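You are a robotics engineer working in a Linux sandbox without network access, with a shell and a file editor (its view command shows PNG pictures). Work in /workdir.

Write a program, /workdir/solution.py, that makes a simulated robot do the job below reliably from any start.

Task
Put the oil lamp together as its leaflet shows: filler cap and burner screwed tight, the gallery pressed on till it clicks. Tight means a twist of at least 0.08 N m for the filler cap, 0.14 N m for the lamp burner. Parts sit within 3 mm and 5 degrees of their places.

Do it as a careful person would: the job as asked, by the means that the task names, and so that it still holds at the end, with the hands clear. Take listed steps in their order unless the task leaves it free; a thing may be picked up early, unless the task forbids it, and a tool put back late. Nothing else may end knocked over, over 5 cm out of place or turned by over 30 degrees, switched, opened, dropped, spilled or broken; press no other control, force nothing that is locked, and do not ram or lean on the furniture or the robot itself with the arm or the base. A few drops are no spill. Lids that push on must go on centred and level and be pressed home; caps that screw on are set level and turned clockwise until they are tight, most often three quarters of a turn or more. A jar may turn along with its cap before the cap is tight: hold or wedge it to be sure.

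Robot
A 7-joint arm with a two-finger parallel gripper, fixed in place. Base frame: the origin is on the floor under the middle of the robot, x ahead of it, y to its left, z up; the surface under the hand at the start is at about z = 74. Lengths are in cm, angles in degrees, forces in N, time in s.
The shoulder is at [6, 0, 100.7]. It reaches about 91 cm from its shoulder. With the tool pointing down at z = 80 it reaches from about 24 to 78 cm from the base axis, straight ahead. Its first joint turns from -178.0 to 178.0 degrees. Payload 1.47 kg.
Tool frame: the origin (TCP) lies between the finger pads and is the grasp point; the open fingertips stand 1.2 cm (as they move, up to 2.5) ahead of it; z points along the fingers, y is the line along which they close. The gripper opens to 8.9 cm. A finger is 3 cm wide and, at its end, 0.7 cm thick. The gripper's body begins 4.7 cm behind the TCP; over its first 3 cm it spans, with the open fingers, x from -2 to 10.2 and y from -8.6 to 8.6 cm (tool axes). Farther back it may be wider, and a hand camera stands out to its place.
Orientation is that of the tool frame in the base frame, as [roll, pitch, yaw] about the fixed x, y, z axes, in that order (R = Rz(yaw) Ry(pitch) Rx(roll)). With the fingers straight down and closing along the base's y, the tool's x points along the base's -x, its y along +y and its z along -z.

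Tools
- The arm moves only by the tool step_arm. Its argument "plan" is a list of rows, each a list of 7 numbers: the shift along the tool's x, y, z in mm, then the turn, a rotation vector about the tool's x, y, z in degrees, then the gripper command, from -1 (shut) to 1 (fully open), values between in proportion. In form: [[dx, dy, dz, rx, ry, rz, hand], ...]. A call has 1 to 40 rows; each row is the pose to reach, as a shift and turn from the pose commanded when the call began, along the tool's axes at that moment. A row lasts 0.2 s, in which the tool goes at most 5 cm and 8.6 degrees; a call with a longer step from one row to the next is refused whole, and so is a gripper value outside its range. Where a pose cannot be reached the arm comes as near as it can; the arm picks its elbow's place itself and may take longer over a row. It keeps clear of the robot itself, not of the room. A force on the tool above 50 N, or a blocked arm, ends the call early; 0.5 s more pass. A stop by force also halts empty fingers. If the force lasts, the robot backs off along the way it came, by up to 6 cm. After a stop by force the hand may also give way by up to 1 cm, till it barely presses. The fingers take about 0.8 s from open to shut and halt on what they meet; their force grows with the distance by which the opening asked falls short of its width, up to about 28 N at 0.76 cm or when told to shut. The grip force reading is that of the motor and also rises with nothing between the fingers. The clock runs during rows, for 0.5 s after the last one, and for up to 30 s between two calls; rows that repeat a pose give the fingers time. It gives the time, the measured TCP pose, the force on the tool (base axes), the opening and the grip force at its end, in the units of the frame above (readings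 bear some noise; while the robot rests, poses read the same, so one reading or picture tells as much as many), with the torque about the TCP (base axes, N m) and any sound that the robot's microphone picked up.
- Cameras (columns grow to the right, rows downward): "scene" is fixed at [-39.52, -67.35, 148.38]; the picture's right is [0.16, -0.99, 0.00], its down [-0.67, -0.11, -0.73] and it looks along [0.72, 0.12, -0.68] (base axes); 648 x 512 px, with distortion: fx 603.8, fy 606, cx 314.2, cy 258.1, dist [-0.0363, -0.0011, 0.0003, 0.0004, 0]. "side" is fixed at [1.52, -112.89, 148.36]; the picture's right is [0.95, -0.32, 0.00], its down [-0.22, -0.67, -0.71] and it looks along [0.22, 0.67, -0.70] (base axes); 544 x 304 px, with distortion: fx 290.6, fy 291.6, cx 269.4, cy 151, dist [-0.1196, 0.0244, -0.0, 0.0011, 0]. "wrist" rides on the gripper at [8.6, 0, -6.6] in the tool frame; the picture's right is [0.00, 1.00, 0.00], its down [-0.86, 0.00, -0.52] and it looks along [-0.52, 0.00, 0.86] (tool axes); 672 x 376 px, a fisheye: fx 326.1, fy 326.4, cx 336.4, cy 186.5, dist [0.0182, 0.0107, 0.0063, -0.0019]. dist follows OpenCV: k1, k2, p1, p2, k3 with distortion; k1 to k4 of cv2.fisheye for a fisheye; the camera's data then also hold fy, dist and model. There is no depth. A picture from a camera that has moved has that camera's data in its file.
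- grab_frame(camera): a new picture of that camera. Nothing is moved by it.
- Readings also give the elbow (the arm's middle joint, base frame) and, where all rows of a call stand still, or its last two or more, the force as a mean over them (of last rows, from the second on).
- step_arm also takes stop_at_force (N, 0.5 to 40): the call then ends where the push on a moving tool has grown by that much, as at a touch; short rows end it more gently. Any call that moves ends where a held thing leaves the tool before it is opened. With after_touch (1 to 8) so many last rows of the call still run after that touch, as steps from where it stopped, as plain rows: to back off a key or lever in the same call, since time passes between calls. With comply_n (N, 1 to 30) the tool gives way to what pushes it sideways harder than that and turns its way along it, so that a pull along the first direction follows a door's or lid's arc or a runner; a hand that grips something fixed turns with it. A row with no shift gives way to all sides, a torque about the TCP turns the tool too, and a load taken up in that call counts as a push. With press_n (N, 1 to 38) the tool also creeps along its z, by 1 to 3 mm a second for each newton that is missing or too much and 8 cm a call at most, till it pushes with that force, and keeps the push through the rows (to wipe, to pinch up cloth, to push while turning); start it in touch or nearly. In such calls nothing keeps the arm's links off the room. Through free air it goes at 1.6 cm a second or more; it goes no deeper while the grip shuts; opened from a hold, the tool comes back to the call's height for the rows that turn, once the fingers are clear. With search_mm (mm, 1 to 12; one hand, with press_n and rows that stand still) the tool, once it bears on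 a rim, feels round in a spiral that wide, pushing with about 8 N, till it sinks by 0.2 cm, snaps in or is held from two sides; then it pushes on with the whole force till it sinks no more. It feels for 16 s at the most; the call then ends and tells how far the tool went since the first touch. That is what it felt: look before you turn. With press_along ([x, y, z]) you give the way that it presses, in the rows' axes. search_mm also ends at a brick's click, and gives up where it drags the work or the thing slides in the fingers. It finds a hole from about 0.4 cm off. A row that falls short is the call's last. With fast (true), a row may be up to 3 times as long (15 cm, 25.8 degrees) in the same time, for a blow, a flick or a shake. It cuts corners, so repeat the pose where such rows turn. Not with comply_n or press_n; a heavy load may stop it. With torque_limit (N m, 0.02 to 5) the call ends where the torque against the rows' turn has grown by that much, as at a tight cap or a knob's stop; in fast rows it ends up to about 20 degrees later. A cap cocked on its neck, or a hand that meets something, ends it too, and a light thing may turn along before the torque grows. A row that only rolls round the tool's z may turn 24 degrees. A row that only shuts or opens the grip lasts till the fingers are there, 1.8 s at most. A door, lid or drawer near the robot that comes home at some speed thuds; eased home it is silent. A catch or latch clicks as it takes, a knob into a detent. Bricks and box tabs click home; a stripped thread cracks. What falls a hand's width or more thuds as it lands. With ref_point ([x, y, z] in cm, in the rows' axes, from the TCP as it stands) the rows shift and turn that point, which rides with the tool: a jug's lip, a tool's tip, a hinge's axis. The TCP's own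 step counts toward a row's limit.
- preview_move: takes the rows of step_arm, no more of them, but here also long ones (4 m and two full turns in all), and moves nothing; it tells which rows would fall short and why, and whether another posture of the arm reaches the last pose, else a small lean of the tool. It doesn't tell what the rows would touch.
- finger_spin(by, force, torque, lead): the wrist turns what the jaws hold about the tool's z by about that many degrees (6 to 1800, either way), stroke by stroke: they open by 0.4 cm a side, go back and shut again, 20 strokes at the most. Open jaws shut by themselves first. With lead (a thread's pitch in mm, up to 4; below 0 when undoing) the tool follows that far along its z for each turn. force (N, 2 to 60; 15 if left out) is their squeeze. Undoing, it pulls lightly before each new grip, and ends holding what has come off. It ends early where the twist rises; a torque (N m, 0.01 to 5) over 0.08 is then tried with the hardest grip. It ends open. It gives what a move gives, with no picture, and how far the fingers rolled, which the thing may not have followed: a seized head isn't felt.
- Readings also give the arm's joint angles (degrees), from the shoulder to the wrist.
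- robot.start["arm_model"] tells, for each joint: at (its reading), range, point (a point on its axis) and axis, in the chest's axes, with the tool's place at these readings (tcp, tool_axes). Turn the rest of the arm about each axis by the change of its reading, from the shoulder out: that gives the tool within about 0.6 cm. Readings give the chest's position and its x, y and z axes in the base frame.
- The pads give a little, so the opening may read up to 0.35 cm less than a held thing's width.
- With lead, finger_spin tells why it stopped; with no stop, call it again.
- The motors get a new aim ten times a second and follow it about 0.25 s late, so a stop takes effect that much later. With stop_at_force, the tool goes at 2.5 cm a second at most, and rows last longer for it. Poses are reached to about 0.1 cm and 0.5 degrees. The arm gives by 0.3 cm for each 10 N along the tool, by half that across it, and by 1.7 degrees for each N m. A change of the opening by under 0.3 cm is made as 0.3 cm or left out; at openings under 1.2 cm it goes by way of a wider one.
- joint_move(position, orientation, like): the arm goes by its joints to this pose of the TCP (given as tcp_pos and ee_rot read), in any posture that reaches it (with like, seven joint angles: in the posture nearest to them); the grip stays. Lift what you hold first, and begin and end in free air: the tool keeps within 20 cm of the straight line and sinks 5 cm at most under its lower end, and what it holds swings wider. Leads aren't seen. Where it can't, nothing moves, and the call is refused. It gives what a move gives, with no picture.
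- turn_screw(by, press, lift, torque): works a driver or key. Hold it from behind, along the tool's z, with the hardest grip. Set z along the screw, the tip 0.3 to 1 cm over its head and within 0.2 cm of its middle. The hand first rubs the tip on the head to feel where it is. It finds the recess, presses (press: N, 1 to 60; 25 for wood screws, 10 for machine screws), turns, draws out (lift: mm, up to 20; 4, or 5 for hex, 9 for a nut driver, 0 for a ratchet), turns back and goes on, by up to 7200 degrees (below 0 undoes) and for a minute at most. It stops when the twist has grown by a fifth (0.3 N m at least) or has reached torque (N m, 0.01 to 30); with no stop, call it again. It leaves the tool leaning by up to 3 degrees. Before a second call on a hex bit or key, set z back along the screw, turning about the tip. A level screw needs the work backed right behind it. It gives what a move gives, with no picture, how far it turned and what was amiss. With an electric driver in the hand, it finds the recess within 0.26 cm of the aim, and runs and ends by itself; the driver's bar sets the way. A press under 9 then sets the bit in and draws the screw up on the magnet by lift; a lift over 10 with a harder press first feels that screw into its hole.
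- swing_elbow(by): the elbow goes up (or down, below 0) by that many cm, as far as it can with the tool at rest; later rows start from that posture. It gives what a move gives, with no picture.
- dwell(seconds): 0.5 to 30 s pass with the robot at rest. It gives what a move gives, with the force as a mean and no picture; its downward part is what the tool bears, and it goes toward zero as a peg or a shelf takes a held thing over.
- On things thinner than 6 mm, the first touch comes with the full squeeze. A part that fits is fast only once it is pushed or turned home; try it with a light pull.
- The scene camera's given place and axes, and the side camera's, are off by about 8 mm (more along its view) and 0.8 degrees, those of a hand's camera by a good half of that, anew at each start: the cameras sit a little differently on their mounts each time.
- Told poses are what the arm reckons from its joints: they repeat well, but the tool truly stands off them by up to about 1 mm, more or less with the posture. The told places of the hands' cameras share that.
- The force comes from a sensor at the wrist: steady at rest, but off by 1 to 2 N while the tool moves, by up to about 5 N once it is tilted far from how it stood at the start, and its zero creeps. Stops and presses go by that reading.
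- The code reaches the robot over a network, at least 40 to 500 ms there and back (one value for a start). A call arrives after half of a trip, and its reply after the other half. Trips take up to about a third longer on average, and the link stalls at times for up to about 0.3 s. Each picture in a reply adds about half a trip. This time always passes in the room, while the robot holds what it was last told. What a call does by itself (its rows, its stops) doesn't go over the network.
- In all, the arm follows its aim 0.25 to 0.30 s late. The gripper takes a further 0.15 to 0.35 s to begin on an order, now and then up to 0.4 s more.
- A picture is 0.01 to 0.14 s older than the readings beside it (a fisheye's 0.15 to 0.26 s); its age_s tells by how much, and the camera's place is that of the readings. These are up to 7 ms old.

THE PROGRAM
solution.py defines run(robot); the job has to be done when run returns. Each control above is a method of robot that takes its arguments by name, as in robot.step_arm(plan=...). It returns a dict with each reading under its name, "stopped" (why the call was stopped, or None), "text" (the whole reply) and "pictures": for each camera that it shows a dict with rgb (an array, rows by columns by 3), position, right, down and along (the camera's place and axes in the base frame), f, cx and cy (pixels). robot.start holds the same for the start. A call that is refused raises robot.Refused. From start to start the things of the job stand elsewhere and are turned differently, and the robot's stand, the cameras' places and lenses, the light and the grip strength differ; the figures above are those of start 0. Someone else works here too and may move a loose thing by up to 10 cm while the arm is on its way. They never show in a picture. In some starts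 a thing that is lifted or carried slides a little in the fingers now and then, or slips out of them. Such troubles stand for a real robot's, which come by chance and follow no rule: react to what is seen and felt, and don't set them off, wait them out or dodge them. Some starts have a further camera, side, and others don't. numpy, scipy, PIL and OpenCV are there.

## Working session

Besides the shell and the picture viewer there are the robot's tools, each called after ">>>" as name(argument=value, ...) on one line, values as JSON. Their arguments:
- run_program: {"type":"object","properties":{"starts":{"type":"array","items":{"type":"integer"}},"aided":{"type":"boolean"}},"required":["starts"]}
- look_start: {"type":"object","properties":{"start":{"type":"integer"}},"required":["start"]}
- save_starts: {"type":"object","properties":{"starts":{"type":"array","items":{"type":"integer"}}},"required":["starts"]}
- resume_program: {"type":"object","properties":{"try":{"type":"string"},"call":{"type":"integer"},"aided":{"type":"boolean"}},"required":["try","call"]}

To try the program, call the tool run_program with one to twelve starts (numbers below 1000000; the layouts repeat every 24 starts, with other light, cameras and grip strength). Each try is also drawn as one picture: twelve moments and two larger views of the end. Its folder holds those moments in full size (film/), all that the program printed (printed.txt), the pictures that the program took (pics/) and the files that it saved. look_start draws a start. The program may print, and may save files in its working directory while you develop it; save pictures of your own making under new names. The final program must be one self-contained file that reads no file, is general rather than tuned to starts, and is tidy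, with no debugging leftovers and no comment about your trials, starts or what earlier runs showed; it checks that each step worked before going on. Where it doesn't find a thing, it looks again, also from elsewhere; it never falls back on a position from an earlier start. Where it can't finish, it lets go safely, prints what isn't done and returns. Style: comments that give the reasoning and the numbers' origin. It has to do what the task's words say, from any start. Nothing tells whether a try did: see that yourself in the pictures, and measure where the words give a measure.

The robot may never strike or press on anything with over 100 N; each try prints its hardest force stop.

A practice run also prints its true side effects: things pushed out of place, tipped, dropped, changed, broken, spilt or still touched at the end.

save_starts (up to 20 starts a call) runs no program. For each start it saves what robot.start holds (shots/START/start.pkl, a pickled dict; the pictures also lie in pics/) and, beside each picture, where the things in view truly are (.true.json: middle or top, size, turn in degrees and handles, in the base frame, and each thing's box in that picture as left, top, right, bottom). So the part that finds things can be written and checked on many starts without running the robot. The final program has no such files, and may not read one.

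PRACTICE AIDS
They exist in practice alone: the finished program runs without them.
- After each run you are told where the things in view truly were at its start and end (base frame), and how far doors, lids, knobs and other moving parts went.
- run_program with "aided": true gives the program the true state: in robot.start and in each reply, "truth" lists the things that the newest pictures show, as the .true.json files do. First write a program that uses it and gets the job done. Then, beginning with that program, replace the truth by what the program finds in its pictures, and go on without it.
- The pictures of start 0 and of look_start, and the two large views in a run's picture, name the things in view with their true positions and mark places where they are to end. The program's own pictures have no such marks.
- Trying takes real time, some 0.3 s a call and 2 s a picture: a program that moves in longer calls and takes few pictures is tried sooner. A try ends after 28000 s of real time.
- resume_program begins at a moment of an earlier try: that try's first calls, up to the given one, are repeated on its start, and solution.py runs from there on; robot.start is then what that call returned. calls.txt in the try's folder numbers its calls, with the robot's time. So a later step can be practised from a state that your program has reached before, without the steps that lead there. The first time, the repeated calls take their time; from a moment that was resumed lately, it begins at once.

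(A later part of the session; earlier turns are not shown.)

>>> run_program(starts=[200,201,202,203,204,205,206,207,208,209,210,211])

```text
start 200: the program ran to its end; ended at 786 s after 488 calls; force stops 0; side effects: none; picture: runs/048_start200/film.png
truly, at the start (base frame, cm): lamp font middle [56.2, 43.0, 80.8], turned 33.0 degrees; tube wick middle [19.4, 60.8, 77.0], turned -71.0 degrees; shade ring middle [35.4, 64.9, 75.9], turned -52.0 degrees; flame spreader middle [44.9, 58.5, 76.7], turned 90.0 degrees; lamp chimney middle [73.1, 8.1, 82.2], turned -79.0 degrees; lamp shade middle [75.5, 31.8, 79.5], turned -69.0 degrees; dust cover middle [62.3, 17.5, 76.4], turned 63.0 degrees; filler cap middle [25.1, 61.6, 75.9], turned 175.0 degrees; lamp burner middle [29.5, 49.9, 77.3], turned 51.0 degrees; chimney gallery middle [40.5, 53.6, 76.5], turned 152.0 degrees; burner board middle [35.2, 57.8, 75.3], turned -52.0 degrees
truly, at the end (base frame, cm): lamp font middle [53.7, 40.8, 80.8], turned 32.0 degrees; tube wick middle [53.7, 40.8, 85.8], turned -125.0 degrees; shade ring middle [53.7, 40.7, 85.1], turned -85.0 degrees; flame spreader middle [53.7, 40.7, 87.7], turned 49.0 degrees; lamp chimney middle [53.7, 40.7, 93.3], turned -83.0 degrees; lamp shade middle [53.7, 40.7, 89.5], turned -38.0 degrees; dust cover middle [53.7, 40.8, 101.2], turned 86.0 degrees; lamp burner middle [53.7, 40.8, 85.0], turned 18.0 degrees; chimney gallery middle [53.7, 40.8, 86.1], turned 144.0 degrees
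chimney: it slipped out of the fingers
The lamp is together.

start 201: the program ran to its end; ended at 837 s after 437 calls; force stops 0; side effects: none; picture: runs/048_start201/film.png
truly, at the start (base frame, cm): lamp font middle [69.1, -15.1, 80.8], turned 6.0 degrees; tube wick middle [57.8, 9.1, 77.0], turned 145.0 degrees; shade ring middle [67.7, 23.5, 75.9], turned -16.0 degrees; flame spreader middle [56.1, 23.4, 75.8], turned 6.0 degrees; lamp chimney middle [59.6, -53.0, 82.2], turned -119.0 degrees; lamp shade middle [70.5, -34.0, 79.5], turned -173.0 degrees; dust cover middle [51.6, -39.9, 76.4], turned 99.0 degrees; filler cap middle [76.7, 6.8, 75.9], turned 117.0 degrees; lamp burner middle [56.5, 0.2, 77.3], turned -171.0 degrees; chimney gallery middle [53.3, 17.3, 76.5], turned -39.0 degrees
truly, at the end (base frame, cm): lamp font middle [69.1, -15.1, 80.8], turned 6.0 degrees; tube wick middle [69.2, -15.1, 85.8], turned 117.0 degrees; shade ring middle [69.2, -15.0, 85.1], turned -91.0 degrees; flame spreader middle [69.2, -15.0, 87.7], turned 132.0 degrees; lamp chimney middle [69.1, -15.1, 93.3], turned -88.0 degrees; lamp shade middle [69.3, -15.1, 89.6], turned -173.0 degrees; dust cover middle [69.1, -15.1, 101.2], turned 127.0 degrees; filler cap middle [73.8, -14.6, 83.1], turned 86.0 degrees; lamp burner middle [69.1, -15.1, 85.0], turned 178.0 degrees; chimney gallery middle [69.1, -15.1, 86.1], turned -85.0 degrees; burner board middle [64.7, 9.4, 75.3], turned -93.0 degrees
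The lamp is together.

start 202: the program ran to its end; ended at 686 s after 415 calls; force stops 0; side effects: none; picture: runs/048_start202/film.png
truly, at the start (base frame, cm): lamp font middle [66.7, -2.2, 80.8], turned -88.0 degrees; tube wick middle [77.0, 12.1, 77.0], turned 27.0 degrees; shade ring middle [69.0, 25.5, 75.9], turned -90.0 degrees; flame spreader middle [58.1, 32.3, 76.7], turned 8.0 degrees; lamp chimney middle [56.5, -38.2, 82.2], turned 22.0 degrees; lamp shade middle [58.1, -22.0, 79.5], turned 121.0 degrees; dust cover middle [70.7, -35.5, 76.4], turned 173.0 degrees; filler cap middle [54.3, 33.2, 75.9], turned -1.0 degrees; lamp burner middle [52.9, 14.0, 77.3], turned 75.0 degrees; chimney gallery middle [56.1, 22.7, 76.5], turned 135.0 degrees
truly, at the end (base frame, cm): lamp font middle [66.7, -2.3, 80.8], turned -89.0 degrees; tube wick middle [66.7, -2.3, 85.8], turned 22.0 degrees; shade ring middle [66.7, -2.3, 85.1], turned -109.0 degrees; flame spreader middle [66.7, -2.2, 87.7], turned -31.0 degrees; lamp chimney middle [66.7, -2.3, 93.3], turned 50.0 degrees; lamp shade middle [66.8, -2.2, 89.6], turned 134.0 degrees; dust cover middle [66.8, -2.3, 101.2], turned -161.0 degrees; filler cap middle [66.8, -7.0, 83.1], turned -75.0 degrees; lamp burner middle [66.7, -2.3, 85.0], turned 66.0 degrees; chimney gallery middle [66.7, -2.3, 86.1], turned 113.0 degrees; burner board middle [64.5, 20.0, 75.3], turned -90.0 degrees
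The lamp is together.

start 203: the program ran to its end; ended at 1052 s after 564 calls; force stops 0; side effects: none; picture: runs/048_start203/film.png
truly, at the start (base frame, cm): lamp font middle [70.6, -3.9, 80.8], turned 60.0 degrees; tube wick middle [57.0, 33.9, 77.0], turned 49.0 degrees; shade ring middle [69.4, 33.4, 75.9], turned -17.0 degrees; flame spreader middle [58.7, 13.2, 76.7], turned 123.0 degrees; lamp chimney middle [72.3, -34.4, 82.2], turned -60.0 degrees; lamp shade middle [69.2, -21.6, 79.5], turned 166.0 degrees; dust cover middle [51.6, -28.4, 75.9], turned -60.0 degrees; filler cap middle [64.8, 18.9, 75.9], turned 174.0 degrees; lamp burner middle [50.5, 13.1, 77.1], turned -142.0 degrees; chimney gallery middle [65.0, 11.5, 76.5], turned -90.0 degrees
truly, at the end (base frame, cm): lamp font middle [70.5, -3.9, 80.8], turned 61.0 degrees; tube wick middle [70.5, -3.8, 85.8], turned 20.0 degrees; shade ring middle [70.5, -3.9, 85.1], turned -65.0 degrees; flame spreader middle [70.5, -3.8, 87.7], turned 91.0 degrees; lamp chimney middle [70.6, -3.8, 93.3], turned -32.0 degrees; lamp shade middle [70.5, -3.8, 89.6], turned 180.0 degrees; dust cover middle [70.7, -3.8, 101.2], turned -39.0 degrees; lamp burner middle [70.5, -3.9, 85.0], turned -64.0 degrees; chimney gallery middle [70.5, -3.9, 86.1], turned -92.0 degrees; burner board middle [64.5, 20.0, 75.3], turned -90.0 degrees
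chimney: it slipped out of the fingers
dust cover: the arm stopped on its way
The lamp is together.

start 204: the program ran to its end; ended at 721 s after 380 calls; force stops 0; side effects: none; picture: runs/048_start204/film.png
truly, at the start (base frame, cm): lamp font middle [68.3, -21.5, 80.8], turned -81.0 degrees; tube wick middle [52.9, 11.5, 77.0], turned -87.0 degrees; shade ring middle [73.0, 14.7, 75.9], turned 7.0 degrees; flame spreader middle [57.2, 13.8, 76.7], turned -62.0 degrees; lamp chimney middle [54.2, -57.5, 82.2], turned 98.0 degrees; lamp shade middle [67.1, -46.1, 79.5], turned 174.0 degrees; dust cover middle [54.6, -47.1, 76.4], turned -51.0 degrees; filler cap middle [61.7, 16.7, 75.9], turned -79.0 degrees; lamp burner middle [52.7, 2.7, 77.3], turned 83.0 degrees; chimney gallery middle [66.4, -0.8, 76.5], turned 42.0 degrees; burner board middle [64.5, 5.9, 75.3], turned -90.0 degrees
truly, at the end (base frame, cm): lamp font middle [68.4, -21.5, 80.8], turned -82.0 degrees; tube wick middle [68.4, -21.5, 85.8], turned -131.0 degrees; shade ring middle [68.4, -21.5, 85.1], turned -31.0 degrees; flame spreader middle [68.4, -21.5, 87.7], turned -90.0 degrees; lamp chimney middle [68.4, -21.5, 93.3], turned 130.0 degrees; lamp shade middle [68.4, -21.4, 89.6], turned -158.0 degrees; dust cover middle [68.5, -21.5, 101.2], turned -25.0 degrees; filler cap middle [69.0, -26.1, 83.1], turned -151.0 degrees; lamp burner middle [68.4, -21.5, 85.0], turned 56.0 degrees; chimney gallery middle [68.4, -21.5, 86.1], turned 32.0 degrees; burner board middle [64.5, 5.9, 75.3], turned -90.0 degrees
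The lamp is together.

start 205: the program ran to its end; ended at 688 s after 411 calls; force stops 0; side effects: none; picture: runs/048_start205/film.png
truly, at the start (base frame, cm): lamp font middle [34.2, -55.5, 80.8], turned -22.0 degrees; tube wick middle [57.6, -23.2, 77.0], turned -152.0 degrees; shade ring middle [64.6, -36.6, 75.9], turned -118.0 degrees; flame spreader middle [49.5, -29.8, 76.7], turned -58.0 degrees; lamp chimney middle [0.7, -76.0, 82.2], turned 63.0 degrees; lamp shade middle [23.8, -80.6, 79.5], turned 134.0 degrees; dust cover middle [11.0, -64.1, 76.4], turned -52.0 degrees; filler cap middle [55.0, -27.5, 75.9], turned -108.0 degrees; lamp burner middle [40.4, -31.7, 77.1], turned -81.0 degrees; chimney gallery middle [50.0, -43.2, 76.5], turned 26.0 degrees; shade board middle [17.1, -73.9, 74.5], turned -137.0 degrees
truly, at the end (base frame, cm): lamp font middle [34.3, -55.3, 80.8], turned -20.0 degrees; tube wick middle [34.3, -55.4, 85.8], turned 159.0 degrees; shade ring middle [34.3, -55.3, 85.1], turned -151.0 degrees; flame spreader middle [34.3, -55.4, 87.7], turned -97.0 degrees; lamp chimney middle [34.3, -55.4, 93.3], turned 98.0 degrees; lamp shade middle [34.3, -55.4, 89.6], turned 153.0 degrees; dust cover middle [34.3, -55.5, 101.2], turned -22.0 degrees; lamp burner middle [34.3, -55.3, 85.0], turned -31.0 degrees; chimney gallery middle [34.3, -55.3, 86.1], turned 16.0 degrees
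The lamp is together.

start 206: the program ran to its end; ended at 764 s after 442 calls; force stops 0; side effects: none; picture: runs/048_start206/film.png
truly, at the start (base frame, cm): lamp font middle [67.9, -15.2, 80.8], turned 115.0 degrees; tube wick middle [56.2, 9.5, 77.0], turned 121.0 degrees; shade ring middle [71.3, 17.5, 75.9], turned -106.0 degrees; flame spreader middle [55.8, 23.4, 75.9], turned -177.0 degrees; lamp chimney middle [56.5, -40.3, 82.2], turned -103.0 degrees; lamp shade middle [70.7, -42.8, 79.5], turned 143.0 degrees; dust cover middle [50.7, -50.0, 75.9], turned -91.0 degrees; filler cap middle [53.8, 17.2, 75.9], turned 132.0 degrees; lamp burner middle [55.1, 0.8, 77.3], turned -123.0 degrees; chimney gallery middle [65.0, 1.5, 76.5], turned -90.0 degrees
truly, at the end (base frame, cm): lamp font middle [67.8, -15.2, 80.8], turned 115.0 degrees; tube wick middle [67.9, -15.2, 85.8], turned 91.0 degrees; shade ring middle [67.9, -15.2, 85.1], turned -146.0 degrees; flame spreader middle [67.9, -15.2, 87.7], turned 171.0 degrees; lamp chimney middle [67.9, -15.3, 93.3], turned -81.0 degrees; lamp shade middle [68.0, -15.2, 89.6], turned 156.0 degrees; dust cover middle [68.0, -15.3, 101.2], turned 22.0 degrees; lamp burner middle [67.8, -15.2, 85.0], turned -135.0 degrees; chimney gallery middle [67.8, -15.2, 86.1], turned -112.0 degrees; burner board middle [64.5, 10.0, 75.3], turned -90.0 degrees
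The lamp is together.

start 207: the program ran to its end; ended at 718 s after 405 calls; force stops 0; side effects: none; picture: runs/048_start207/film.png
truly, at the start (base frame, cm): lamp font middle [42.9, -57.0, 80.8], turned 123.0 degrees; tube wick middle [47.2, -26.8, 77.0], turned 144.0 degrees; shade ring middle [64.4, -33.0, 75.9], turned -131.0 degrees; flame spreader middle [53.9, -24.3, 76.7], turned -107.0 degrees; lamp chimney middle [9.8, -76.5, 82.2], turned -126.0 degrees; lamp shade middle [27.5, -73.4, 79.5], turned 49.0 degrees; dust cover middle [17.0, -57.1, 76.4], turned 125.0 degrees; filler cap middle [60.3, -18.3, 75.9], turned 0.0 degrees; lamp burner middle [43.9, -33.8, 77.3], turned -4.0 degrees; chimney gallery middle [55.1, -42.7, 76.5], turned 82.0 degrees; burner board middle [57.4, -34.2, 75.3], turned -131.0 degrees
truly, at the end (base frame, cm): lamp font middle [42.8, -57.0, 80.8], turned 122.0 degrees; tube wick middle [42.9, -57.0, 85.8], turned 86.0 degrees; shade ring middle [42.8, -57.0, 85.1], turned -156.0 degrees; flame spreader middle [42.9, -57.0, 87.7], turned -119.0 degrees; lamp chimney middle [42.8, -57.0, 93.3], turned -99.0 degrees; lamp shade middle [42.9, -56.9, 89.6], turned 69.0 degrees; dust cover middle [42.8, -57.1, 101.2], turned 154.0 degrees; filler cap middle [40.3, -53.0, 83.0], turned -40.0 degrees; lamp burner middle [42.8, -57.0, 85.0], turned 30.0 degrees; chimney gallery middle [42.8, -57.0, 86.1], turned 64.0 degrees; burner board middle [57.4, -34.2, 75.3], turned -131.0 degrees
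The lamp is together.

start 208: the program ran to its end; ended at 806 s after 469 calls; force stops 0; side effects: none; picture: runs/048_start208/film.png
truly, at the start (base frame, cm): lamp font middle [45.3, -49.3, 80.8], turned -48.0 degrees; tube wick middle [62.9, -21.3, 77.0], turned 172.0 degrees; shade ring middle [73.3, -28.8, 75.9], turned 39.0 degrees; flame spreader middle [45.3, -30.6, 76.7], turned 79.0 degrees; lamp chimney middle [13.1, -69.4, 82.2], turned 131.0 degrees; lamp shade middle [27.5, -62.1, 79.5], turned -58.0 degrees; dust cover middle [10.1, -62.8, 76.4], turned -78.0 degrees; filler cap middle [55.1, -34.5, 75.9], turned -44.0 degrees; lamp burner middle [54.0, -24.0, 77.3], turned 32.0 degrees; chimney gallery middle [63.4, -37.4, 76.5], turned -20.0 degrees; shade board middle [17.8, -61.5, 74.5], turned -138.0 degrees
truly, at the end (base frame, cm): lamp font middle [45.4, -49.3, 80.8], turned -47.0 degrees; tube wick middle [45.4, -49.3, 85.8], turned 127.0 degrees; shade ring middle [45.4, -49.2, 85.1], turned -31.0 degrees; flame spreader middle [45.3, -49.2, 87.7], turned 59.0 degrees; lamp chimney middle [45.4, -49.3, 93.3], turned 168.0 degrees; lamp shade middle [45.4, -49.3, 89.6], turned -33.0 degrees; dust cover middle [45.4, -49.4, 101.2], turned -36.0 degrees; filler cap middle [48.6, -52.7, 83.1], turned -41.0 degrees; lamp burner middle [45.4, -49.3, 85.0], turned 7.0 degrees; chimney gallery middle [45.4, -49.3, 86.1], turned -31.0 degrees; burner board middle [59.1, -31.6, 75.3], turned -134.0 degrees
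burner: it is no longer where it was seen
burner: the arm stopped on its way
The lamp is together.

start 209: the program ran to its end; ended at 784 s after 429 calls; force stops 0; side effects: none; picture: runs/048_start209/film.png
truly, at the start (base frame, cm): lamp font middle [64.4, -6.0, 80.8], turned -99.0 degrees; tube wick middle [52.8, 22.4, 77.0], turned -94.0 degrees; shade ring middle [70.1, 23.9, 75.9], turned 110.0 degrees; flame spreader middle [69.9, 12.1, 76.7], turned 102.0 degrees; lamp chimney middle [62.1, -43.1, 82.2], turned -3.0 degrees; lamp shade middle [71.9, -31.1, 79.5], turned -114.0 degrees; dust cover middle [52.4, -37.1, 76.4], turned -150.0 degrees; filler cap middle [50.8, 35.7, 75.1], turned -157.0 degrees; lamp burner middle [54.4, 12.7, 77.3], turned -95.0 degrees; chimney gallery middle [63.3, 10.4, 76.5], turned -95.0 degrees
truly, at the end (base frame, cm): lamp font middle [64.4, -6.0, 80.8], turned -99.0 degrees; tube wick middle [64.5, -6.0, 85.8], turned -133.0 degrees; shade ring middle [64.5, -6.0, 85.1], turned 90.0 degrees; flame spreader middle [64.5, -6.1, 87.7], turned 71.0 degrees; lamp chimney middle [64.4, -6.1, 93.3], turned 29.0 degrees; lamp shade middle [64.5, -6.0, 89.6], turned -179.0 degrees; dust cover middle [64.5, -6.2, 101.2], turned -120.0 degrees; filler cap middle [63.7, -10.7, 83.1], turned 144.0 degrees; lamp burner middle [64.4, -6.0, 85.0], turned -121.0 degrees; chimney gallery middle [64.4, -6.0, 86.1], turned -78.0 degrees; burner board middle [63.4, 19.0, 75.3], turned -95.0 degrees
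The lamp is together.

start 210: the program ran to its end; ended at 898 s after 542 calls; force stops 0; side effects: none; picture: runs/048_start210/film.png
truly, at the start (base frame, cm): lamp font middle [43.9, -59.5, 80.8], turned 136.0 degrees; tube wick middle [58.0, -22.6, 77.0], turned 114.0 degrees; shade ring middle [68.5, -32.7, 75.9], turned 110.0 degrees; flame spreader middle [60.1, -48.1, 76.7], turned -6.0 degrees; lamp chimney middle [5.9, -67.3, 82.2], turned -159.0 degrees; lamp shade middle [18.1, -79.0, 79.5], turned -26.0 degrees; dust cover middle [11.7, -61.6, 76.4], turned 40.0 degrees; lamp burner middle [40.7, -30.4, 77.1], turned 79.0 degrees; chimney gallery middle [50.6, -41.3, 76.5], turned -135.0 degrees
truly, at the end (base frame, cm): lamp font middle [42.0, -56.6, 80.8], turned 134.0 degrees; tube wick middle [42.0, -56.6, 85.8], turned 74.0 degrees; shade ring middle [42.0, -56.6, 85.1], turned 81.0 degrees; flame spreader middle [42.0, -56.7, 87.7], turned -21.0 degrees; lamp chimney middle [42.0, -56.6, 93.3], turned -126.0 degrees; lamp shade middle [42.0, -56.6, 89.6], turned -3.0 degrees; dust cover middle [42.0, -56.7, 101.2], turned 70.0 degrees; lamp burner middle [42.0, -56.6, 85.0], turned 162.0 degrees; chimney gallery middle [42.0, -56.6, 86.1], turned -145.0 degrees; burner board middle [56.2, -35.0, 75.3], turned -135.0 degrees
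chimney: it slipped out of the fingers
The lamp is together.

start 211: the program ran to its end; ended at 734 s after 422 calls; force stops 0; side effects: none; picture: runs/048_start211/film.png
truly, at the start (base frame, cm): lamp font middle [64.4, -15.0, 80.8], turned 120.0 degrees; tube wick middle [57.2, 13.2, 77.0], turned 21.0 degrees; shade ring middle [69.4, 22.7, 75.9], turned -67.0 degrees; flame spreader middle [75.5, 8.6, 76.7], turned 149.0 degrees; lamp chimney middle [65.7, -35.0, 82.2], turned -96.0 degrees; lamp shade middle [68.4, -49.7, 79.5], turned 135.0 degrees; dust cover middle [51.5, -42.4, 76.4], turned -152.0 degrees; filler cap middle [53.1, 17.5, 75.9], turned -171.0 degrees; lamp burner middle [52.2, 3.2, 77.3], turned -88.0 degrees; chimney gallery middle [63.9, 1.3, 76.5], turned -90.0 degrees
truly, at the end (base frame, cm): lamp font middle [64.2, -14.4, 80.8], turned 121.0 degrees; tube wick middle [64.2, -14.4, 85.8], turned -4.0 degrees; shade ring middle [64.2, -14.5, 85.1], turned -108.0 degrees; flame spreader middle [64.1, -14.4, 87.7], turned 88.0 degrees; lamp chimney middle [64.1, -14.5, 93.3], turned -80.0 degrees; lamp shade middle [64.3, -14.4, 89.6], turned 153.0 degrees; dust cover middle [64.2, -14.4, 101.2], turned -127.0 degrees; lamp burner middle [64.2, -14.4, 85.0], turned -107.0 degrees; chimney gallery middle [64.2, -14.4, 86.1], turned -80.0 degrees; burner board middle [63.4, 9.8, 75.3], turned -90.0 degrees
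wick: it is no longer where it was seen
The lamp is together.
```

```bash
cd /workdir; md5sum solution.py; ls runs/048_start200 runs/048_start200/film; ls runs/048_start200/pics | tail -8; ls runs/048_start200/pics | wc -l; grep -v -E "^[0-9]+ [0-9.]+ s (step_arm|grab_frame|dwell|joint_move)$" runs/048_start203/calls.txt | head -5
```

```text
7091f80e3c9f19a96a9559c21fbab8bb  solution.py
runs/048_start200:
calls.txt
film
film.png
pics
printed.txt
solution.py

runs/048_start200/film:
00_0s.png
01_23s.png
02_86s.png
03_110s.png
04_138s.png
05_180s.png
06_254s.png
07_321s.png
08_398s.png
09_493s.png
10_685s.png
11_786s.png
525_wrist.json
525_wrist.png
531_wrist.json
531_wrist.png
535_wrist.json
535_wrist.png
536_wrist.json
536_wrist.png
190
```

View /workdir/runs/048_start211/film.png

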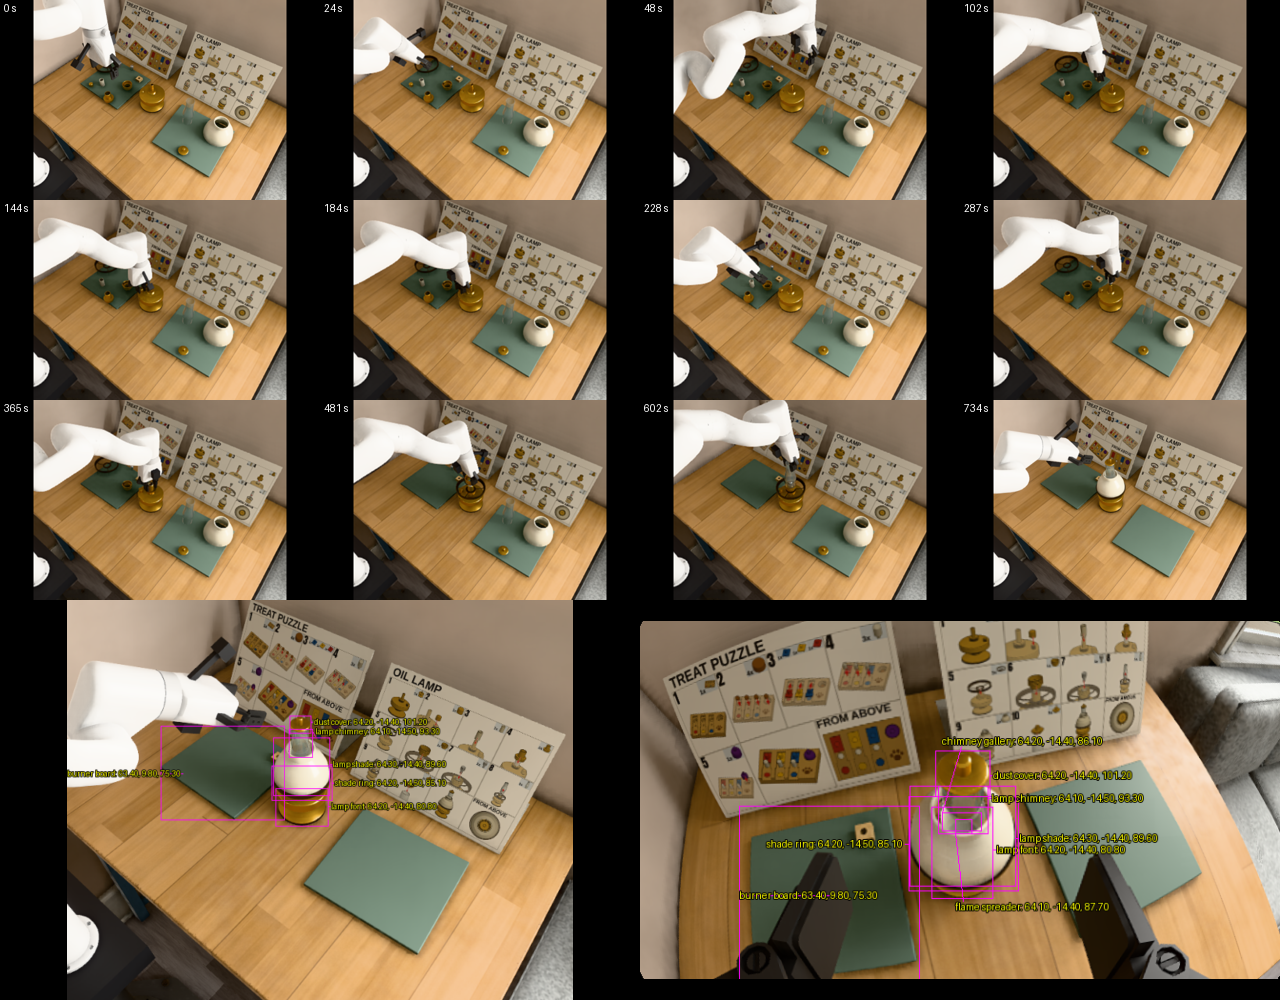

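```bash
cd /workdir; md5sum solution.py; wc solution.py; ls runs | tail -15; ls runs/048_start200/pics | head -80; cat runs/048_start200/printed.txt
```

```text
7091f80e3c9f19a96a9559c21fbab8bb  solution.py
 1821 12689 97121 solution.py
047_start155
047_start156
047_start157
048_start200
048_start201
048_start202
048_start203
048_start204
048_start205
048_start206
048_start207
048_start208
048_start209
048_start210
048_start211
000_scene.json
000_scene.png
000_side.json
000_side.png
000_wrist.json
000_wrist.png
006_wrist.json
006_wrist.png
009_wrist.json
009_wrist.png
013_wrist.json
013_wrist.png
016_wrist.json
016_wrist.png
020_wrist.json
020_wrist.png
023_wrist.json
023_wrist.png
027_wrist.json
027_wrist.png
030_wrist.json
030_wrist.png
034_wrist.json
034_wrist.png
039_wrist.json
039_wrist.png
044_wrist.json
044_wrist.png
049_wrist.json
049_wrist.png
055_wrist.json
055_wrist.png
061_wrist.json
061_wrist.png
078_wrist.json
078_wrist.png
081_wrist.json
081_wrist.png
085_wrist.json
085_wrist.png
088_wrist.json
088_wrist.png
092_wrist.json
092_wrist.png
095_wrist.json
095_wrist.png
098_wrist.json
098_wrist.png
102_wrist.json
102_wrist.png
105_wrist.json
105_wrist.png
110_wrist.json
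110_wrist.png
115_wrist.json
115_wrist.png
119_wrist.json
119_wrist.png
125_wrist.json
125_wrist.png
131_wrist.json
131_wrist.png
136_wrist.json
136_wrist.png
140_wrist.json
140_wrist.png
148_wrist.json
148_wrist.png
198_wrist.json
198_wrist.png
202_wrist.json
202_wrist.png
208_wrist.json
208_wrist.png
213_wrist.json
213_wrist.png
216_wrist.json
216_wrist.png
224_wrist.json
224_wrist.png
chimney: it slipped out of the fingers
The lamp is together.
```

```bash
cd /workdir; cat tools/mont.py; for k in 200 203 205 206 210 211; do echo == $k; ls runs/048_start$k/pics/*_wrist.png | wc -l; ls runs/048_start$k/pics/*_wrist.png | tail -14 | xargs -n1 basename | tr '\n' ' '; echo; ls runs/048_start$k; done
```

```text
import sys, cv2, numpy as np
def mont(files, cols, scale, out, labels=None):
    ims=[cv2.imread(f) if isinstance(f,str) else f for f in files]
    ims=[cv2.resize(i,None,fx=scale,fy=scale,interpolation=cv2.INTER_CUBIC if scale>1 else cv2.INTER_AREA) for i in ims]
    h=max(i.shape[0] for i in ims); w=max(i.shape[1] for i in ims)
    rows=(len(ims)+cols-1)//cols
    M=np.zeros((rows*h,cols*w,3),np.uint8)
    for k,i in enumerate(ims):
        r,c=divmod(k,cols); M[r*h:r*h+i.shape[0],c*w:c*w+i.shape[1]]=i
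        if labels: cv2.putText(M,str(labels[k]),(c*w+4,r*h+16),0,0.55,(0,0,255),2)
    cv2.imwrite(out,M)
if __name__=='__main__':
    out,cols,scale=sys.argv[1],int(sys.argv[2]),float(sys.argv[3])
    mont(sys.argv[4:],cols,scale,out,[f.split('/')[-1][:12] for f in sys.argv[4:]])
== 200
93
474_wrist.png 479_wrist.png 482_wrist.png 489_wrist.png 496_wrist.png 501_wrist.png 506_wrist.png 511_wrist.png 517_wrist.png 522_wrist.png 525_wrist.png 531_wrist.png 535_wrist.png 536_wrist.png 
calls.txt
film
film.png
pics
printed.txt
solution.py
== 203
118
566_wrist.png 568_wrist.png 570_wrist.png 575_wrist.png 578_wrist.png 582_wrist.png 587_wrist.png 593_wrist.png 598_wrist.png 601_wrist.png 606_wrist.png 612_wrist.png 616_wrist.png 617_wrist.png 
calls.txt
film
film.png
pics
printed.txt
solution.py
== 205
75
394_wrist.png 399_wrist.png 403_wrist.png 406_wrist.png 413_wrist.png 421_wrist.png 426_wrist.png 431_wrist.png 435_wrist.png 440_wrist.png 445_wrist.png 451_wrist.png 455_wrist.png 456_wrist.png 
calls.txt
film
film.png
pics
printed.txt
solution.py
== 206
77
429_wrist.png 432_wrist.png 439_wrist.png 446_wrist.png 451_wrist.png 456_wrist.png 461_wrist.png 466_wrist.png 471_wrist.png 474_wrist.png 479_wrist.png 485_wrist.png 490_wrist.png 491_wrist.png 
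calls.txt
film
film.png
pics
printed.txt
solution.py
== 210
102
524_wrist.png 530_wrist.png 538_wrist.png 543_wrist.png 548_wrist.png 551_wrist.png 557_wrist.png 566_wrist.png 571_wrist.png 576_wrist.png 579_wrist.png 585_wrist.png 589_wrist.png 590_wrist.png 
calls.txt
film
film.png
pics
printed.txt
solution.py
== 211
79
404_wrist.png 409_wrist.png 414_wrist.png 417_wrist.png 424_wrist.png 432_wrist.png 437_wrist.png 442_wrist.png 446_wrist.png 451_wrist.png 456_wrist.png 462_wrist.png 466_wrist.png 467_wrist.png 
calls.txt
film
film.png
pics
printed.txt
solution.py
```

```bash
cd /workdir; sed -n 1,420p solution.py
```

```text
"""Put an oil lamp together in the order of its leaflet.

All its parts are turned shapes, so each is found by fitting its outline to the edges in pictures of the hand's camera.
A part is taken so that it can be put on, measured in the fingers against the lamp, and lowered by feel. The cap and
the burner are then screwed to a measured twist, and the gallery is pressed till it is heard to click.
Each step is checked; after any trouble the table is surveyed afresh and the step is taken up from what is seen.

Lengths are in cm, angles in degrees, forces in N. A tool pose is its place p and its axes R, in the base frame.
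"""
from collections import Counter
from contextlib import suppress
from dataclasses import dataclass
from functools import cached_property, lru_cache
from itertools import product

import cv2
import numpy as np
from scipy.ndimage import maximum_filter, minimum_filter
from scipy.spatial.transform import Rotation
from scipy.stats import siegelslopes

UP = np.array([0.0, 0.0, 1.0])
TABLE = 74.0  # the height of its top


class Trouble(Exception):
    """A step went wrong in a way that a fresh look and another attempt may put right."""


def first(entry):
    return entry[0]


def unit(v):
    v = np.asarray(v, float)
    return v / (np.linalg.norm(v, axis=-1, keepdims=True) + 1e-12)


def turn(axis, degrees):
    return Rotation.from_rotvec(unit(axis) * np.radians(degrees)).as_matrix()


def heading(degrees):
    radians = np.radians(degrees)
    return np.stack([np.cos(radians), np.sin(radians), 0 * radians], -1)


def azimuth(v):
    return float(np.degrees(np.arctan2(v[1], v[0])))


def angle(a, b):
    return float(np.degrees(np.arccos(np.clip(unit(a) @ unit(b), -1, 1))))


def swing(a, b):
    """The shortest rotation that takes direction a to direction b."""
    axis = np.cross(a, b)
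    if np.linalg.norm(axis) < 1e-9:
        axis = np.cross(a, [0.6, 0.8, 0.0] if abs(a[2]) > 0.5 else UP)
    return turn(axis, angle(a, b))


def spread(counts):
    """For items with these counts: each item's index that often, and even shares between 0 and 1."""
    counts = counts.astype(int)
    index = np.repeat(np.arange(len(counts)), counts)
    return index, (np.arange(len(index)) - (np.cumsum(counts) - counts)[index] + 0.5) / counts[index]


def spun(rz, phi):
    return np.stack([rz[:, 0] * np.cos(phi), rz[:, 0] * np.sin(phi), rz[:, 1]], 1)


class Shape:
    """A turned part: closed outlines of (radius, height), counterclockwise."""

    CELL, HALO = 0.04, 4.0

    def __init__(self, *loops, clear=False):
        loops = [np.array(loop, float) for loop in loops]
        self.outline, self.clear = np.concatenate(loops), clear
        self.radius, self.height = self.outline.max(0)
        self.bound = np.hypot(self.radius, self.height / 2)
        sides = [np.roll(loop, -1, 0) - loop for loop in loops]
        self.sides = np.concatenate(sides)
        self.normals = unit(self.sides[:, ::-1] * [1, -1])
        self.before = unit(np.concatenate([np.roll(s, 1, 0) for s in sides])[:, ::-1] * [1, -1])
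        self.sharp = (self.normals * self.before).sum(1) < np.cos(np.radians(50))
        # The tilts at which it can rest on level ground: on a wide side of its hull.
        hull = cv2.convexHull(np.r_[self.outline, self.outline * [-1, 1]].astype(np.float32))[:, 0]
        faces = np.roll(hull, -1, 0) - hull
        wide = faces[(faces[:, 1] >= 0) & (np.linalg.norm(faces, axis=1) > 0.22 * self.height)]
        self.rests = {round(tilt) for tilt in np.degrees(np.arctan2(wide[:, 1], wide[:, 0]))}
        # A table of the signed distance to the part, over radius and height.
        extent = self.height + 2 * self.HALO, self.radius + self.HALO
        solid = np.zeros([int(size / self.CELL) for size in extent], np.uint8)
        for loop in loops:
            cv2.fillPoly(solid, [np.round((loop + [0, self.HALO]) / self.CELL).astype(np.int32)], 1)
        outside, inside = (cv2.distanceTransform(m, cv2.DIST_L2, cv2.DIST_MASK_PRECISE) for m in (1 - solid, solid))
        self.gaps = (outside - inside + solid) * self.CELL

    def distance(self, points):
        """Signed distance from points in the part's own frame, up to HALO."""
        rows, columns = self.gaps.shape
        row = np.clip((points[..., 2] + self.HALO) / self.CELL + 0.5, 0, rows - 1).astype(int)
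        column = np.minimum(np.hypot(points[..., 0], points[..., 1]) / self.CELL + 0.5, columns - 1).astype(int)
        return self.gaps[row, column]

    def covers(self, radii):
        """Whether the standing part, seen from above, covers these radii."""
        return np.interp(radii, np.arange(self.gaps.shape[1]) * self.CELL, self.gaps.min(0)) < 0.2

    def skin(self, gap):
        """Points about `gap` apart on the part's surface."""
        k, share = spread(np.ceil(np.linalg.norm(self.sides, axis=1) / gap))
        rz = np.r_[self.outline, self.outline[k] + self.sides[k] * share[:, None]]
        k, share = spread(np.ceil(2 * np.pi * rz[:, 0] / gap))
        return spun(rz[k], 2 * np.pi * share)

    def hides(self, points, eye):
        """Which points the part hides from the eye, all in the part's own frame."""
        rays = unit(eye - points)
        middle = np.array([0, 0, self.height / 2]) - points
        miss = (middle ** 2).sum(1) - np.maximum((middle * rays).sum(1), 0) ** 2
        near = np.flatnonzero(miss < self.bound ** 2)
        (x, y, z), (dx, dy, dz) = points[near].T[..., None], rays[near].T[..., None]
        # Each side of the outline sweeps a cone, which a ray meets at the roots of a quadratic.
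        (nr, nz), (r0, z0) = self.normals.T, self.outline.T
        level, climb = nr * r0 + nz * (z0 - z), -nz * dz
        a = nr ** 2 * (dx * dx + dy * dy) - climb ** 2
        b = nr ** 2 * (x * dx + y * dy) - level * climb
        square = b * b - a * (nr ** 2 * (x * x + y * y) - level ** 2)
        hidden = np.zeros(len(points), bool)
        for sign in (1, -1):
            t = (sign * np.sqrt(np.maximum(square, 0)) - b) / (a + 1e-12)
            dr, dh = np.hypot(x + t * dx, y + t * dy) - r0, z + t * dz - z0
            share = (dr * self.sides[:, 0] + dh * self.sides[:, 1]) / (self.sides ** 2).sum(1)
            on_side = (np.abs(dr * nr + dh * nz) < 1e-3) & (share >= 0) & (share <= 1)
            hidden[near] |= (on_side & (t > 0.25) & (t < np.linalg.norm(eye - points[near], axis=1)[:, None])).any(1)
        return hidden

    def edges(self, eye, gap):
        """Points on the rims and contours that the eye sees, and their tangents."""
        far, bearing = np.hypot(eye[0], eye[1]) + 1e-6, np.arctan2(eye[1], eye[0])
        # A rim shows where one of its two faces turns away, or where it is a sharp crease.
        k, share = spread(np.ceil(2 * np.pi * self.outline[:, 0] / gap))
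        phi, rz = share * 2 * np.pi, self.outline[k]
        sight = np.stack([far * np.cos(phi) - rz[:, 0], eye[2] - rz[:, 1]], 1)
        a, b = (self.normals[k] * sight).sum(1), (self.before[k] * sight).sum(1)
        keep = (a * b < 0) | (self.sharp[k] & ((a > 0) | self.clear))
        phi = phi[keep] + bearing
        points, tangents = [spun(rz[keep], phi)], [np.c_[-np.sin(phi), np.cos(phi), 0 * phi]]
        # A wall's contour lies where the line of sight grazes it.
        k, share = spread(np.round(np.linalg.norm(self.sides, axis=1) / gap))
        rz, n = self.outline[k] + self.sides[k] * share[:, None], self.normals[k]
        cosine = (n[:, 0] * rz[:, 0] - n[:, 1] * (eye[2] - rz[:, 1])) / (n[:, 0] * far + 1e-9)
        keep = (np.abs(cosine) < 1) & (n[:, 0] > 0.05)
        for sign in (1, -1):
            phi = bearing + sign * np.arccos(cosine[keep])
            points.append(spun(rz[keep], phi))
            tangents.append(spun(unit(self.sides[k[keep]]), phi))
        points, tangents = np.concatenate(points), np.concatenate(tangents)
        seen = np.ones(len(points), bool) if self.clear else ~self.hides(points, eye)
        return points[seen], tangents[seen]


class Body:
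    """A shape at a place: the middle of its underside, and the direction of its axis."""

    def __init__(self, shape, base, axis=UP):
        self.shape, self.base, self.axis = shape, np.array(base, float), unit(axis)
        self.frame = swing(UP, self.axis)

    def at(self, height):
        return self.base + self.axis * height

    @property
    def middle(self):
        return self.at(self.shape.height / 2)

    @property
    def tilt(self):
        return angle(self.axis, UP)

    def moved(self, rotation, shift):
        return Body(self.shape, rotation @ self.base + shift, rotation @ self.axis)

    def flipped(self):
        return Body(self.shape, self.at(self.shape.height), -self.axis)

    def skin(self, gap):
        return self.shape.skin(gap) @ self.frame.T + self.base

    def local(self, points):
        return (points - self.base) @ self.frame

    def distance(self, points):
        return self.shape.distance(self.local(points))

    def hides(self, points, eye):
        return self.shape.hides(self.local(points), self.local(eye))

    def edges(self, eye, gap):
        points, tangents = self.shape.edges(self.local(eye), gap)
        return points @ self.frame.T + self.base, tangents @ self.frame.T


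# Shadows and highlights change the brightness alone, so a change of hue counts more.
HUE_WEIGHT = 2.45
# A change from one pixel to the next, as a share of the light there, that wood grain doesn't reach.
FAINT_EDGE = 0.1


class View:
    """A picture with its camera; `mount` corrects the told place and axes of the camera."""

    def __init__(self, picture, mount=np.zeros(6)):
        self.lens = {k: picture.get(k) for k in ("f", "fy", "cx", "cy", "dist", "model")}
        self.told = np.array(picture["position"], float), np.array([picture[k] for k in ("right", "down", "along")])
        self.image = blur(picture["rgb"].astype(np.float32), 0.6)
        self.light = blur(self.image.mean(2), 4) + 25
        self.blocked = np.zeros(self.light.shape, np.uint8)
        self.correct(mount)

    def add_fingers(self, p, R, opening):
        """Note where the hand's own fingers are in a picture of its camera."""
        for box in finger_boxes(opening):
            self.block(placed(box_points(box + [-0.12, 0.12], 9), p, R))
        points, tangents = pad_edges(opening)
        self.pads = placed(points, p, R), tangents @ R.T

    def correct(self, mount):
        position, axes = self.told
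        self.eye = position + mount[:3] @ axes
        self.axes = Rotation.from_rotvec(mount[3:]).as_matrix().T @ axes

    def project(self, points):
        x, y, z = np.moveaxis((points - self.eye) @ self.axes.T, -1, 0)
        k = self.lens["dist"]
        if self.lens["model"] == "fisheye":
            r = np.sqrt(x * x + y * y) + 1e-9
            theta = np.minimum(np.arctan2(r, z), 1.5)
            t = theta * theta
            scale = theta * (1 + t * (k[0] + t * (k[1] + t * (k[2] + t * k[3])))) / r
        else:
            z = np.maximum(z, 1e-3)
            t = np.minimum((x * x + y * y) / (z * z), 2.0)
            scale = (1 + t * (k[0] + t * k[1])) / z
        return np.stack([self.lens["f"] * x * scale + self.lens["cx"], self.lens["fy"] * y * scale + self.lens["cy"]], -1)

    def block(self, points):
        """Ignore the pixels that a convex thing with these points covers."""
        cv2.fillConvexPoly(self.blocked, cv2.convexHull(np.round(self.project(points)).astype(np.int32)), 1)

    def shows(self, pixels, border=4):
        rows, columns = self.blocked.shape
        u, v = pixels[..., 0], pixels[..., 1]
        inside = (u > border) & (u < columns - border) & (v > border) & (v < rows - border)
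        return inside & (self.blocked[np.clip(v, 0, rows - 1).astype(int), np.clip(u, 0, columns - 1).astype(int)] == 0)

    def pixel_size(self, point):
        return np.linalg.norm(point - self.eye) / self.lens["f"]

    @cached_property
    def materials(self):
        """For each material, how much each pixel looks like it (0 to 1).

        Colour ratios don't change with the exposure; the table's wood serves as the colour chart.
        Red and blue are logs of their ratios to green. Each limit lies between those of two materials.
        """
        logs = np.log(self.image + 12)
        red, blue, level = logs[..., 0] - logs[..., 1], logs[..., 2] - logs[..., 1], logs[..., 1].copy()
        wooden = (np.abs(red - 0.3) < 0.12) & (np.abs(blue + 0.55) < 0.27) & (level > 3.8)
        if wooden.mean() > 0.05:
            red -= np.median(red[wooden]) - 0.3
        level -= np.median(level[wooden] if wooden.mean() > 0.05 else level)

        def above(x, limit, width):
            return np.clip((x - limit) / width + 0.5, 0, 1)

        lit, brass = above(level, -1.05, 0.3), above(-blue, 0.92, 0.2) * above(red, 0.0, 0.1)
        return {"brass": brass, "dark": 1 - lit, "green": above(-red, 0.03, 0.06) * lit * above(blue, -0.6, 0.2),
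                "wood": above(red, 0.21, 0.05) * (1 - brass) * lit,
                "pale": above(red, -0.06, 0.06) * above(-red, -0.22, 0.04) * above(blue, -0.42, 0.1) * lit}

    @cached_property
    def lines(self):
        """Cosine and sine of twice the direction of edges, scaled by how far they stand out from texture."""
        tint = unit(self.image + 10).astype(np.float32)
        changes = []
        for order in ((1, 0), (0, 1)):
            change = cv2.Sobel(self.image, cv2.CV_32F, *order, scale=1 / 8) / self.light[..., None]
            brighter = (change * tint).sum(2, keepdims=True) * tint
            changes.append(brighter + HUE_WEIGHT * (change - brighter))
        x, y = changes
        xx, yy, xy = (x * x).sum(2), (y * y).sum(2), (x * y).sum(2)
        field = np.dstack([xx - yy, 2 * xy]) / (xx + yy + FAINT_EDGE ** 2)[..., None]
        return blur(field, 0.8) - 0.7 * blur(field, 4)

    def outline(self, body, others=(), gap=3.0):
        """Visible edge points of a body: in space, in the picture, and their normals there."""
        points, tangents = body.edges(self.eye, gap * self.pixel_size(body.middle))
        keep = self.shows(self.project(points))
        keep[keep] = ~self.hidden(points[keep], others)
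        return self.trace(points[keep], tangents[keep])

    def trace(self, points, tangents):
        pixels = self.project(points)
        return points, pixels, unit(self.project(points + 0.01 * tangents) - pixels)[:, ::-1] * [1, -1]

    def hidden(self, points, bodies):
        hidden = np.zeros(len(points), bool)
        for body in bodies:
            if not body.shape.clear:
                hidden |= body.hides(points, self.eye)
        return hidden

    def agreement(self, pixels, normals):
        """For each point: about 0.5 where an edge runs across its normal, 0 on plain or cluttered ground."""
        x, y = normals.T
        found = sample(self.lines, pixels)
        return found[..., 0] * (x * x - y * y) + found[..., 1] * 2 * x * y

    def find_edges(self, pixels, normals, reach):
        """Along each normal, the offset in pixels of the likeliest edge, and how far to trust it."""
        steps = np.arange(-2 * np.ceil(reach) - 4, 2 * np.ceil(reach) + 5) / 2
        lines = pixels[:, None] + normals[:, None] * steps[:, None]
        beside = normals[:, None, ::-1] * [1.2, -1.2]
        colours = sum(sample(self.image, lines + k * beside) for k in (-1, 0, 1)) / 3
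        change = colours[:, 2:] - colours[:, :-2]
        brighter = (change * unit(colours[:, 1:-1] + 10)).sum(2)
        strength = np.sqrt(brighter ** 2 + HUE_WEIGHT ** 2 * np.maximum((change ** 2).sum(2) - brighter ** 2, 0))
        strength /= sample(self.light, pixels[:, None])
        a, b, c = strength[:, :-2], strength[:, 1:-1], strength[:, 2:]
        offsets = steps[2:-2] + 0.25 * (a - c) / np.minimum(a - 2 * b + c, -1e-9)
        trust = b * b / (b * b + FAINT_EDGE ** 2)
        merit = np.where((b >= a) & (b > c), trust * b ** 0.3 * np.exp(-(steps[2:-2] / reach) ** 2), 0)
        best = np.arange(len(pixels)), merit.argmax(1)
        found = merit[best] > 0
        return np.where(found, offsets[best], 0), trust[best] * found

    def equations(self, points, pixels, normals, reach):
        """For edge points: their pixels of offset for each cm along x, y and z, the offsets found, and weights."""
        if len(points) == 0:
            return np.zeros((0, 3)), np.zeros(0), np.zeros(0)
        offsets, trust = self.find_edges(pixels, normals, reach)
        moved = self.project(points[:, None] + 0.01 * np.eye(3))
        lever = ((moved - pixels[:, None]) * normals[:, None]).sum(2) / 0.01
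        # Neighbouring edge points err alike, so all together count as no more than 40 that are good to a pixel.
        return lever, offsets, trust / (1 + (offsets / (0.45 * reach)) ** 2) * min(1, 40 / len(points))


def blur(image, sigma):
    return cv2.GaussianBlur(image, (0, 0), sigma)


def sample(image, pixels):
    """The image at an array of pixel places."""
    grid = np.asarray(pixels, np.float32).reshape(-1, max(pixels.shape[-2], 1), 2)
    if not grid.size:
        return np.zeros(pixels.shape[:-1] + image.shape[2:])
    values = cv2.remap(image, grid, None, cv2.INTER_LINEAR, borderMode=cv2.BORDER_REPLICATE)
    return values.reshape(pixels.shape[:-1] + image.shape[2:])


def without(bodies, *left_out):
    return [body for body in bodies if all(body is not other for other in left_out)]


def fit(bodies, views, others=(), slack=(1, 1, 1, 20, 20), axes=np.eye(3), reaches=(5, 3, 2, 2), pivot=None):
    """Move bodies as one till their edges meet those in the views.

    `slack` is how far they may be off: cm along the columns of `axes`, then degrees about the first two,
    laid through the pivot or else the middle.
    """
    prior = np.diag(1 / np.r_[slack[:3], np.radians(slack[3:])] ** 2)
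    total = np.zeros(5)
    for reach in reaches:
        normal, right, middle = prior.copy(), -prior @ total, bodies[0].middle if pivot is None else pivot
        for view, body in product(views, bodies):
            points, pixels, normals = view.outline(body, [*others, *without(bodies, body)])
            lever, offsets, weights = view.equations(points, pixels, normals, reach)
            rows = np.c_[lever @ axes, np.cross(points - middle, lever) @ axes[:, :2]]
            normal += rows.T @ (rows * weights[:, None])
            right += rows.T @ (offsets * weights)
        step = np.linalg.solve(normal, right)
        total += step
        rotation = Rotation.from_rotvec(axes[:, :2] @ step[3:]).as_matrix()
        bodies = [body.moved(rotation, middle - rotation @ middle + axes @ step[:3]) for body in bodies]
    return bodies


def scan(bodies, shifts, views, others=()):
    """How well the views' edges bear out the bodies, for each of these shifts of them."""
    total, count = np.zeros(len(shifts)), 20
    for view, body in product(views, bodies):
        gap = 3.0 if len(shifts) == 1 else 2.5 + body.shape.bound
        points, _, normals = view.outline(body, [*others, *without(bodies, body)], gap)
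        total += view.agreement(view.project(points + shifts[:, None]), normals).sum(1)
        count += len(points)
    return total / count


def support(bodies, views, others=()):
    return scan(bodies, np.zeros((1, 3)), views, others)[0]


def calibrate(mount, bodies, views, reaches, with_pads):
    """Fit the hand camera's mount together with the places of upright bodies, the first of them on the table.

    The mount's error turns with the hand and the bodies don't, which tells the two apart.
    The finger pads, close to the lens, then tell a shift of the camera from a turn.
    """
    prior = np.diag(1 / np.r_[0.35, 0.35, 0.6, np.radians([0.4] * 3), 5, 5, 0.3, [5] * (3 * len(bodies) - 3)] ** 2)
    for reach in reaches:
        normal, right = prior.copy(), -prior[:, :9] @ np.r_[mount, 0, 0, bodies[0].base[2] - TABLE]
        for view, k in product(views, range(-with_pads, len(bodies))):
            traced = view.outline(bodies[k], without(bodies, bodies[k])) if k >= 0 else view.trace(*view.pads)
            lever, offsets, weights = view.equations(*traced, reach if k >= 0 else 1.5 * reach)
```

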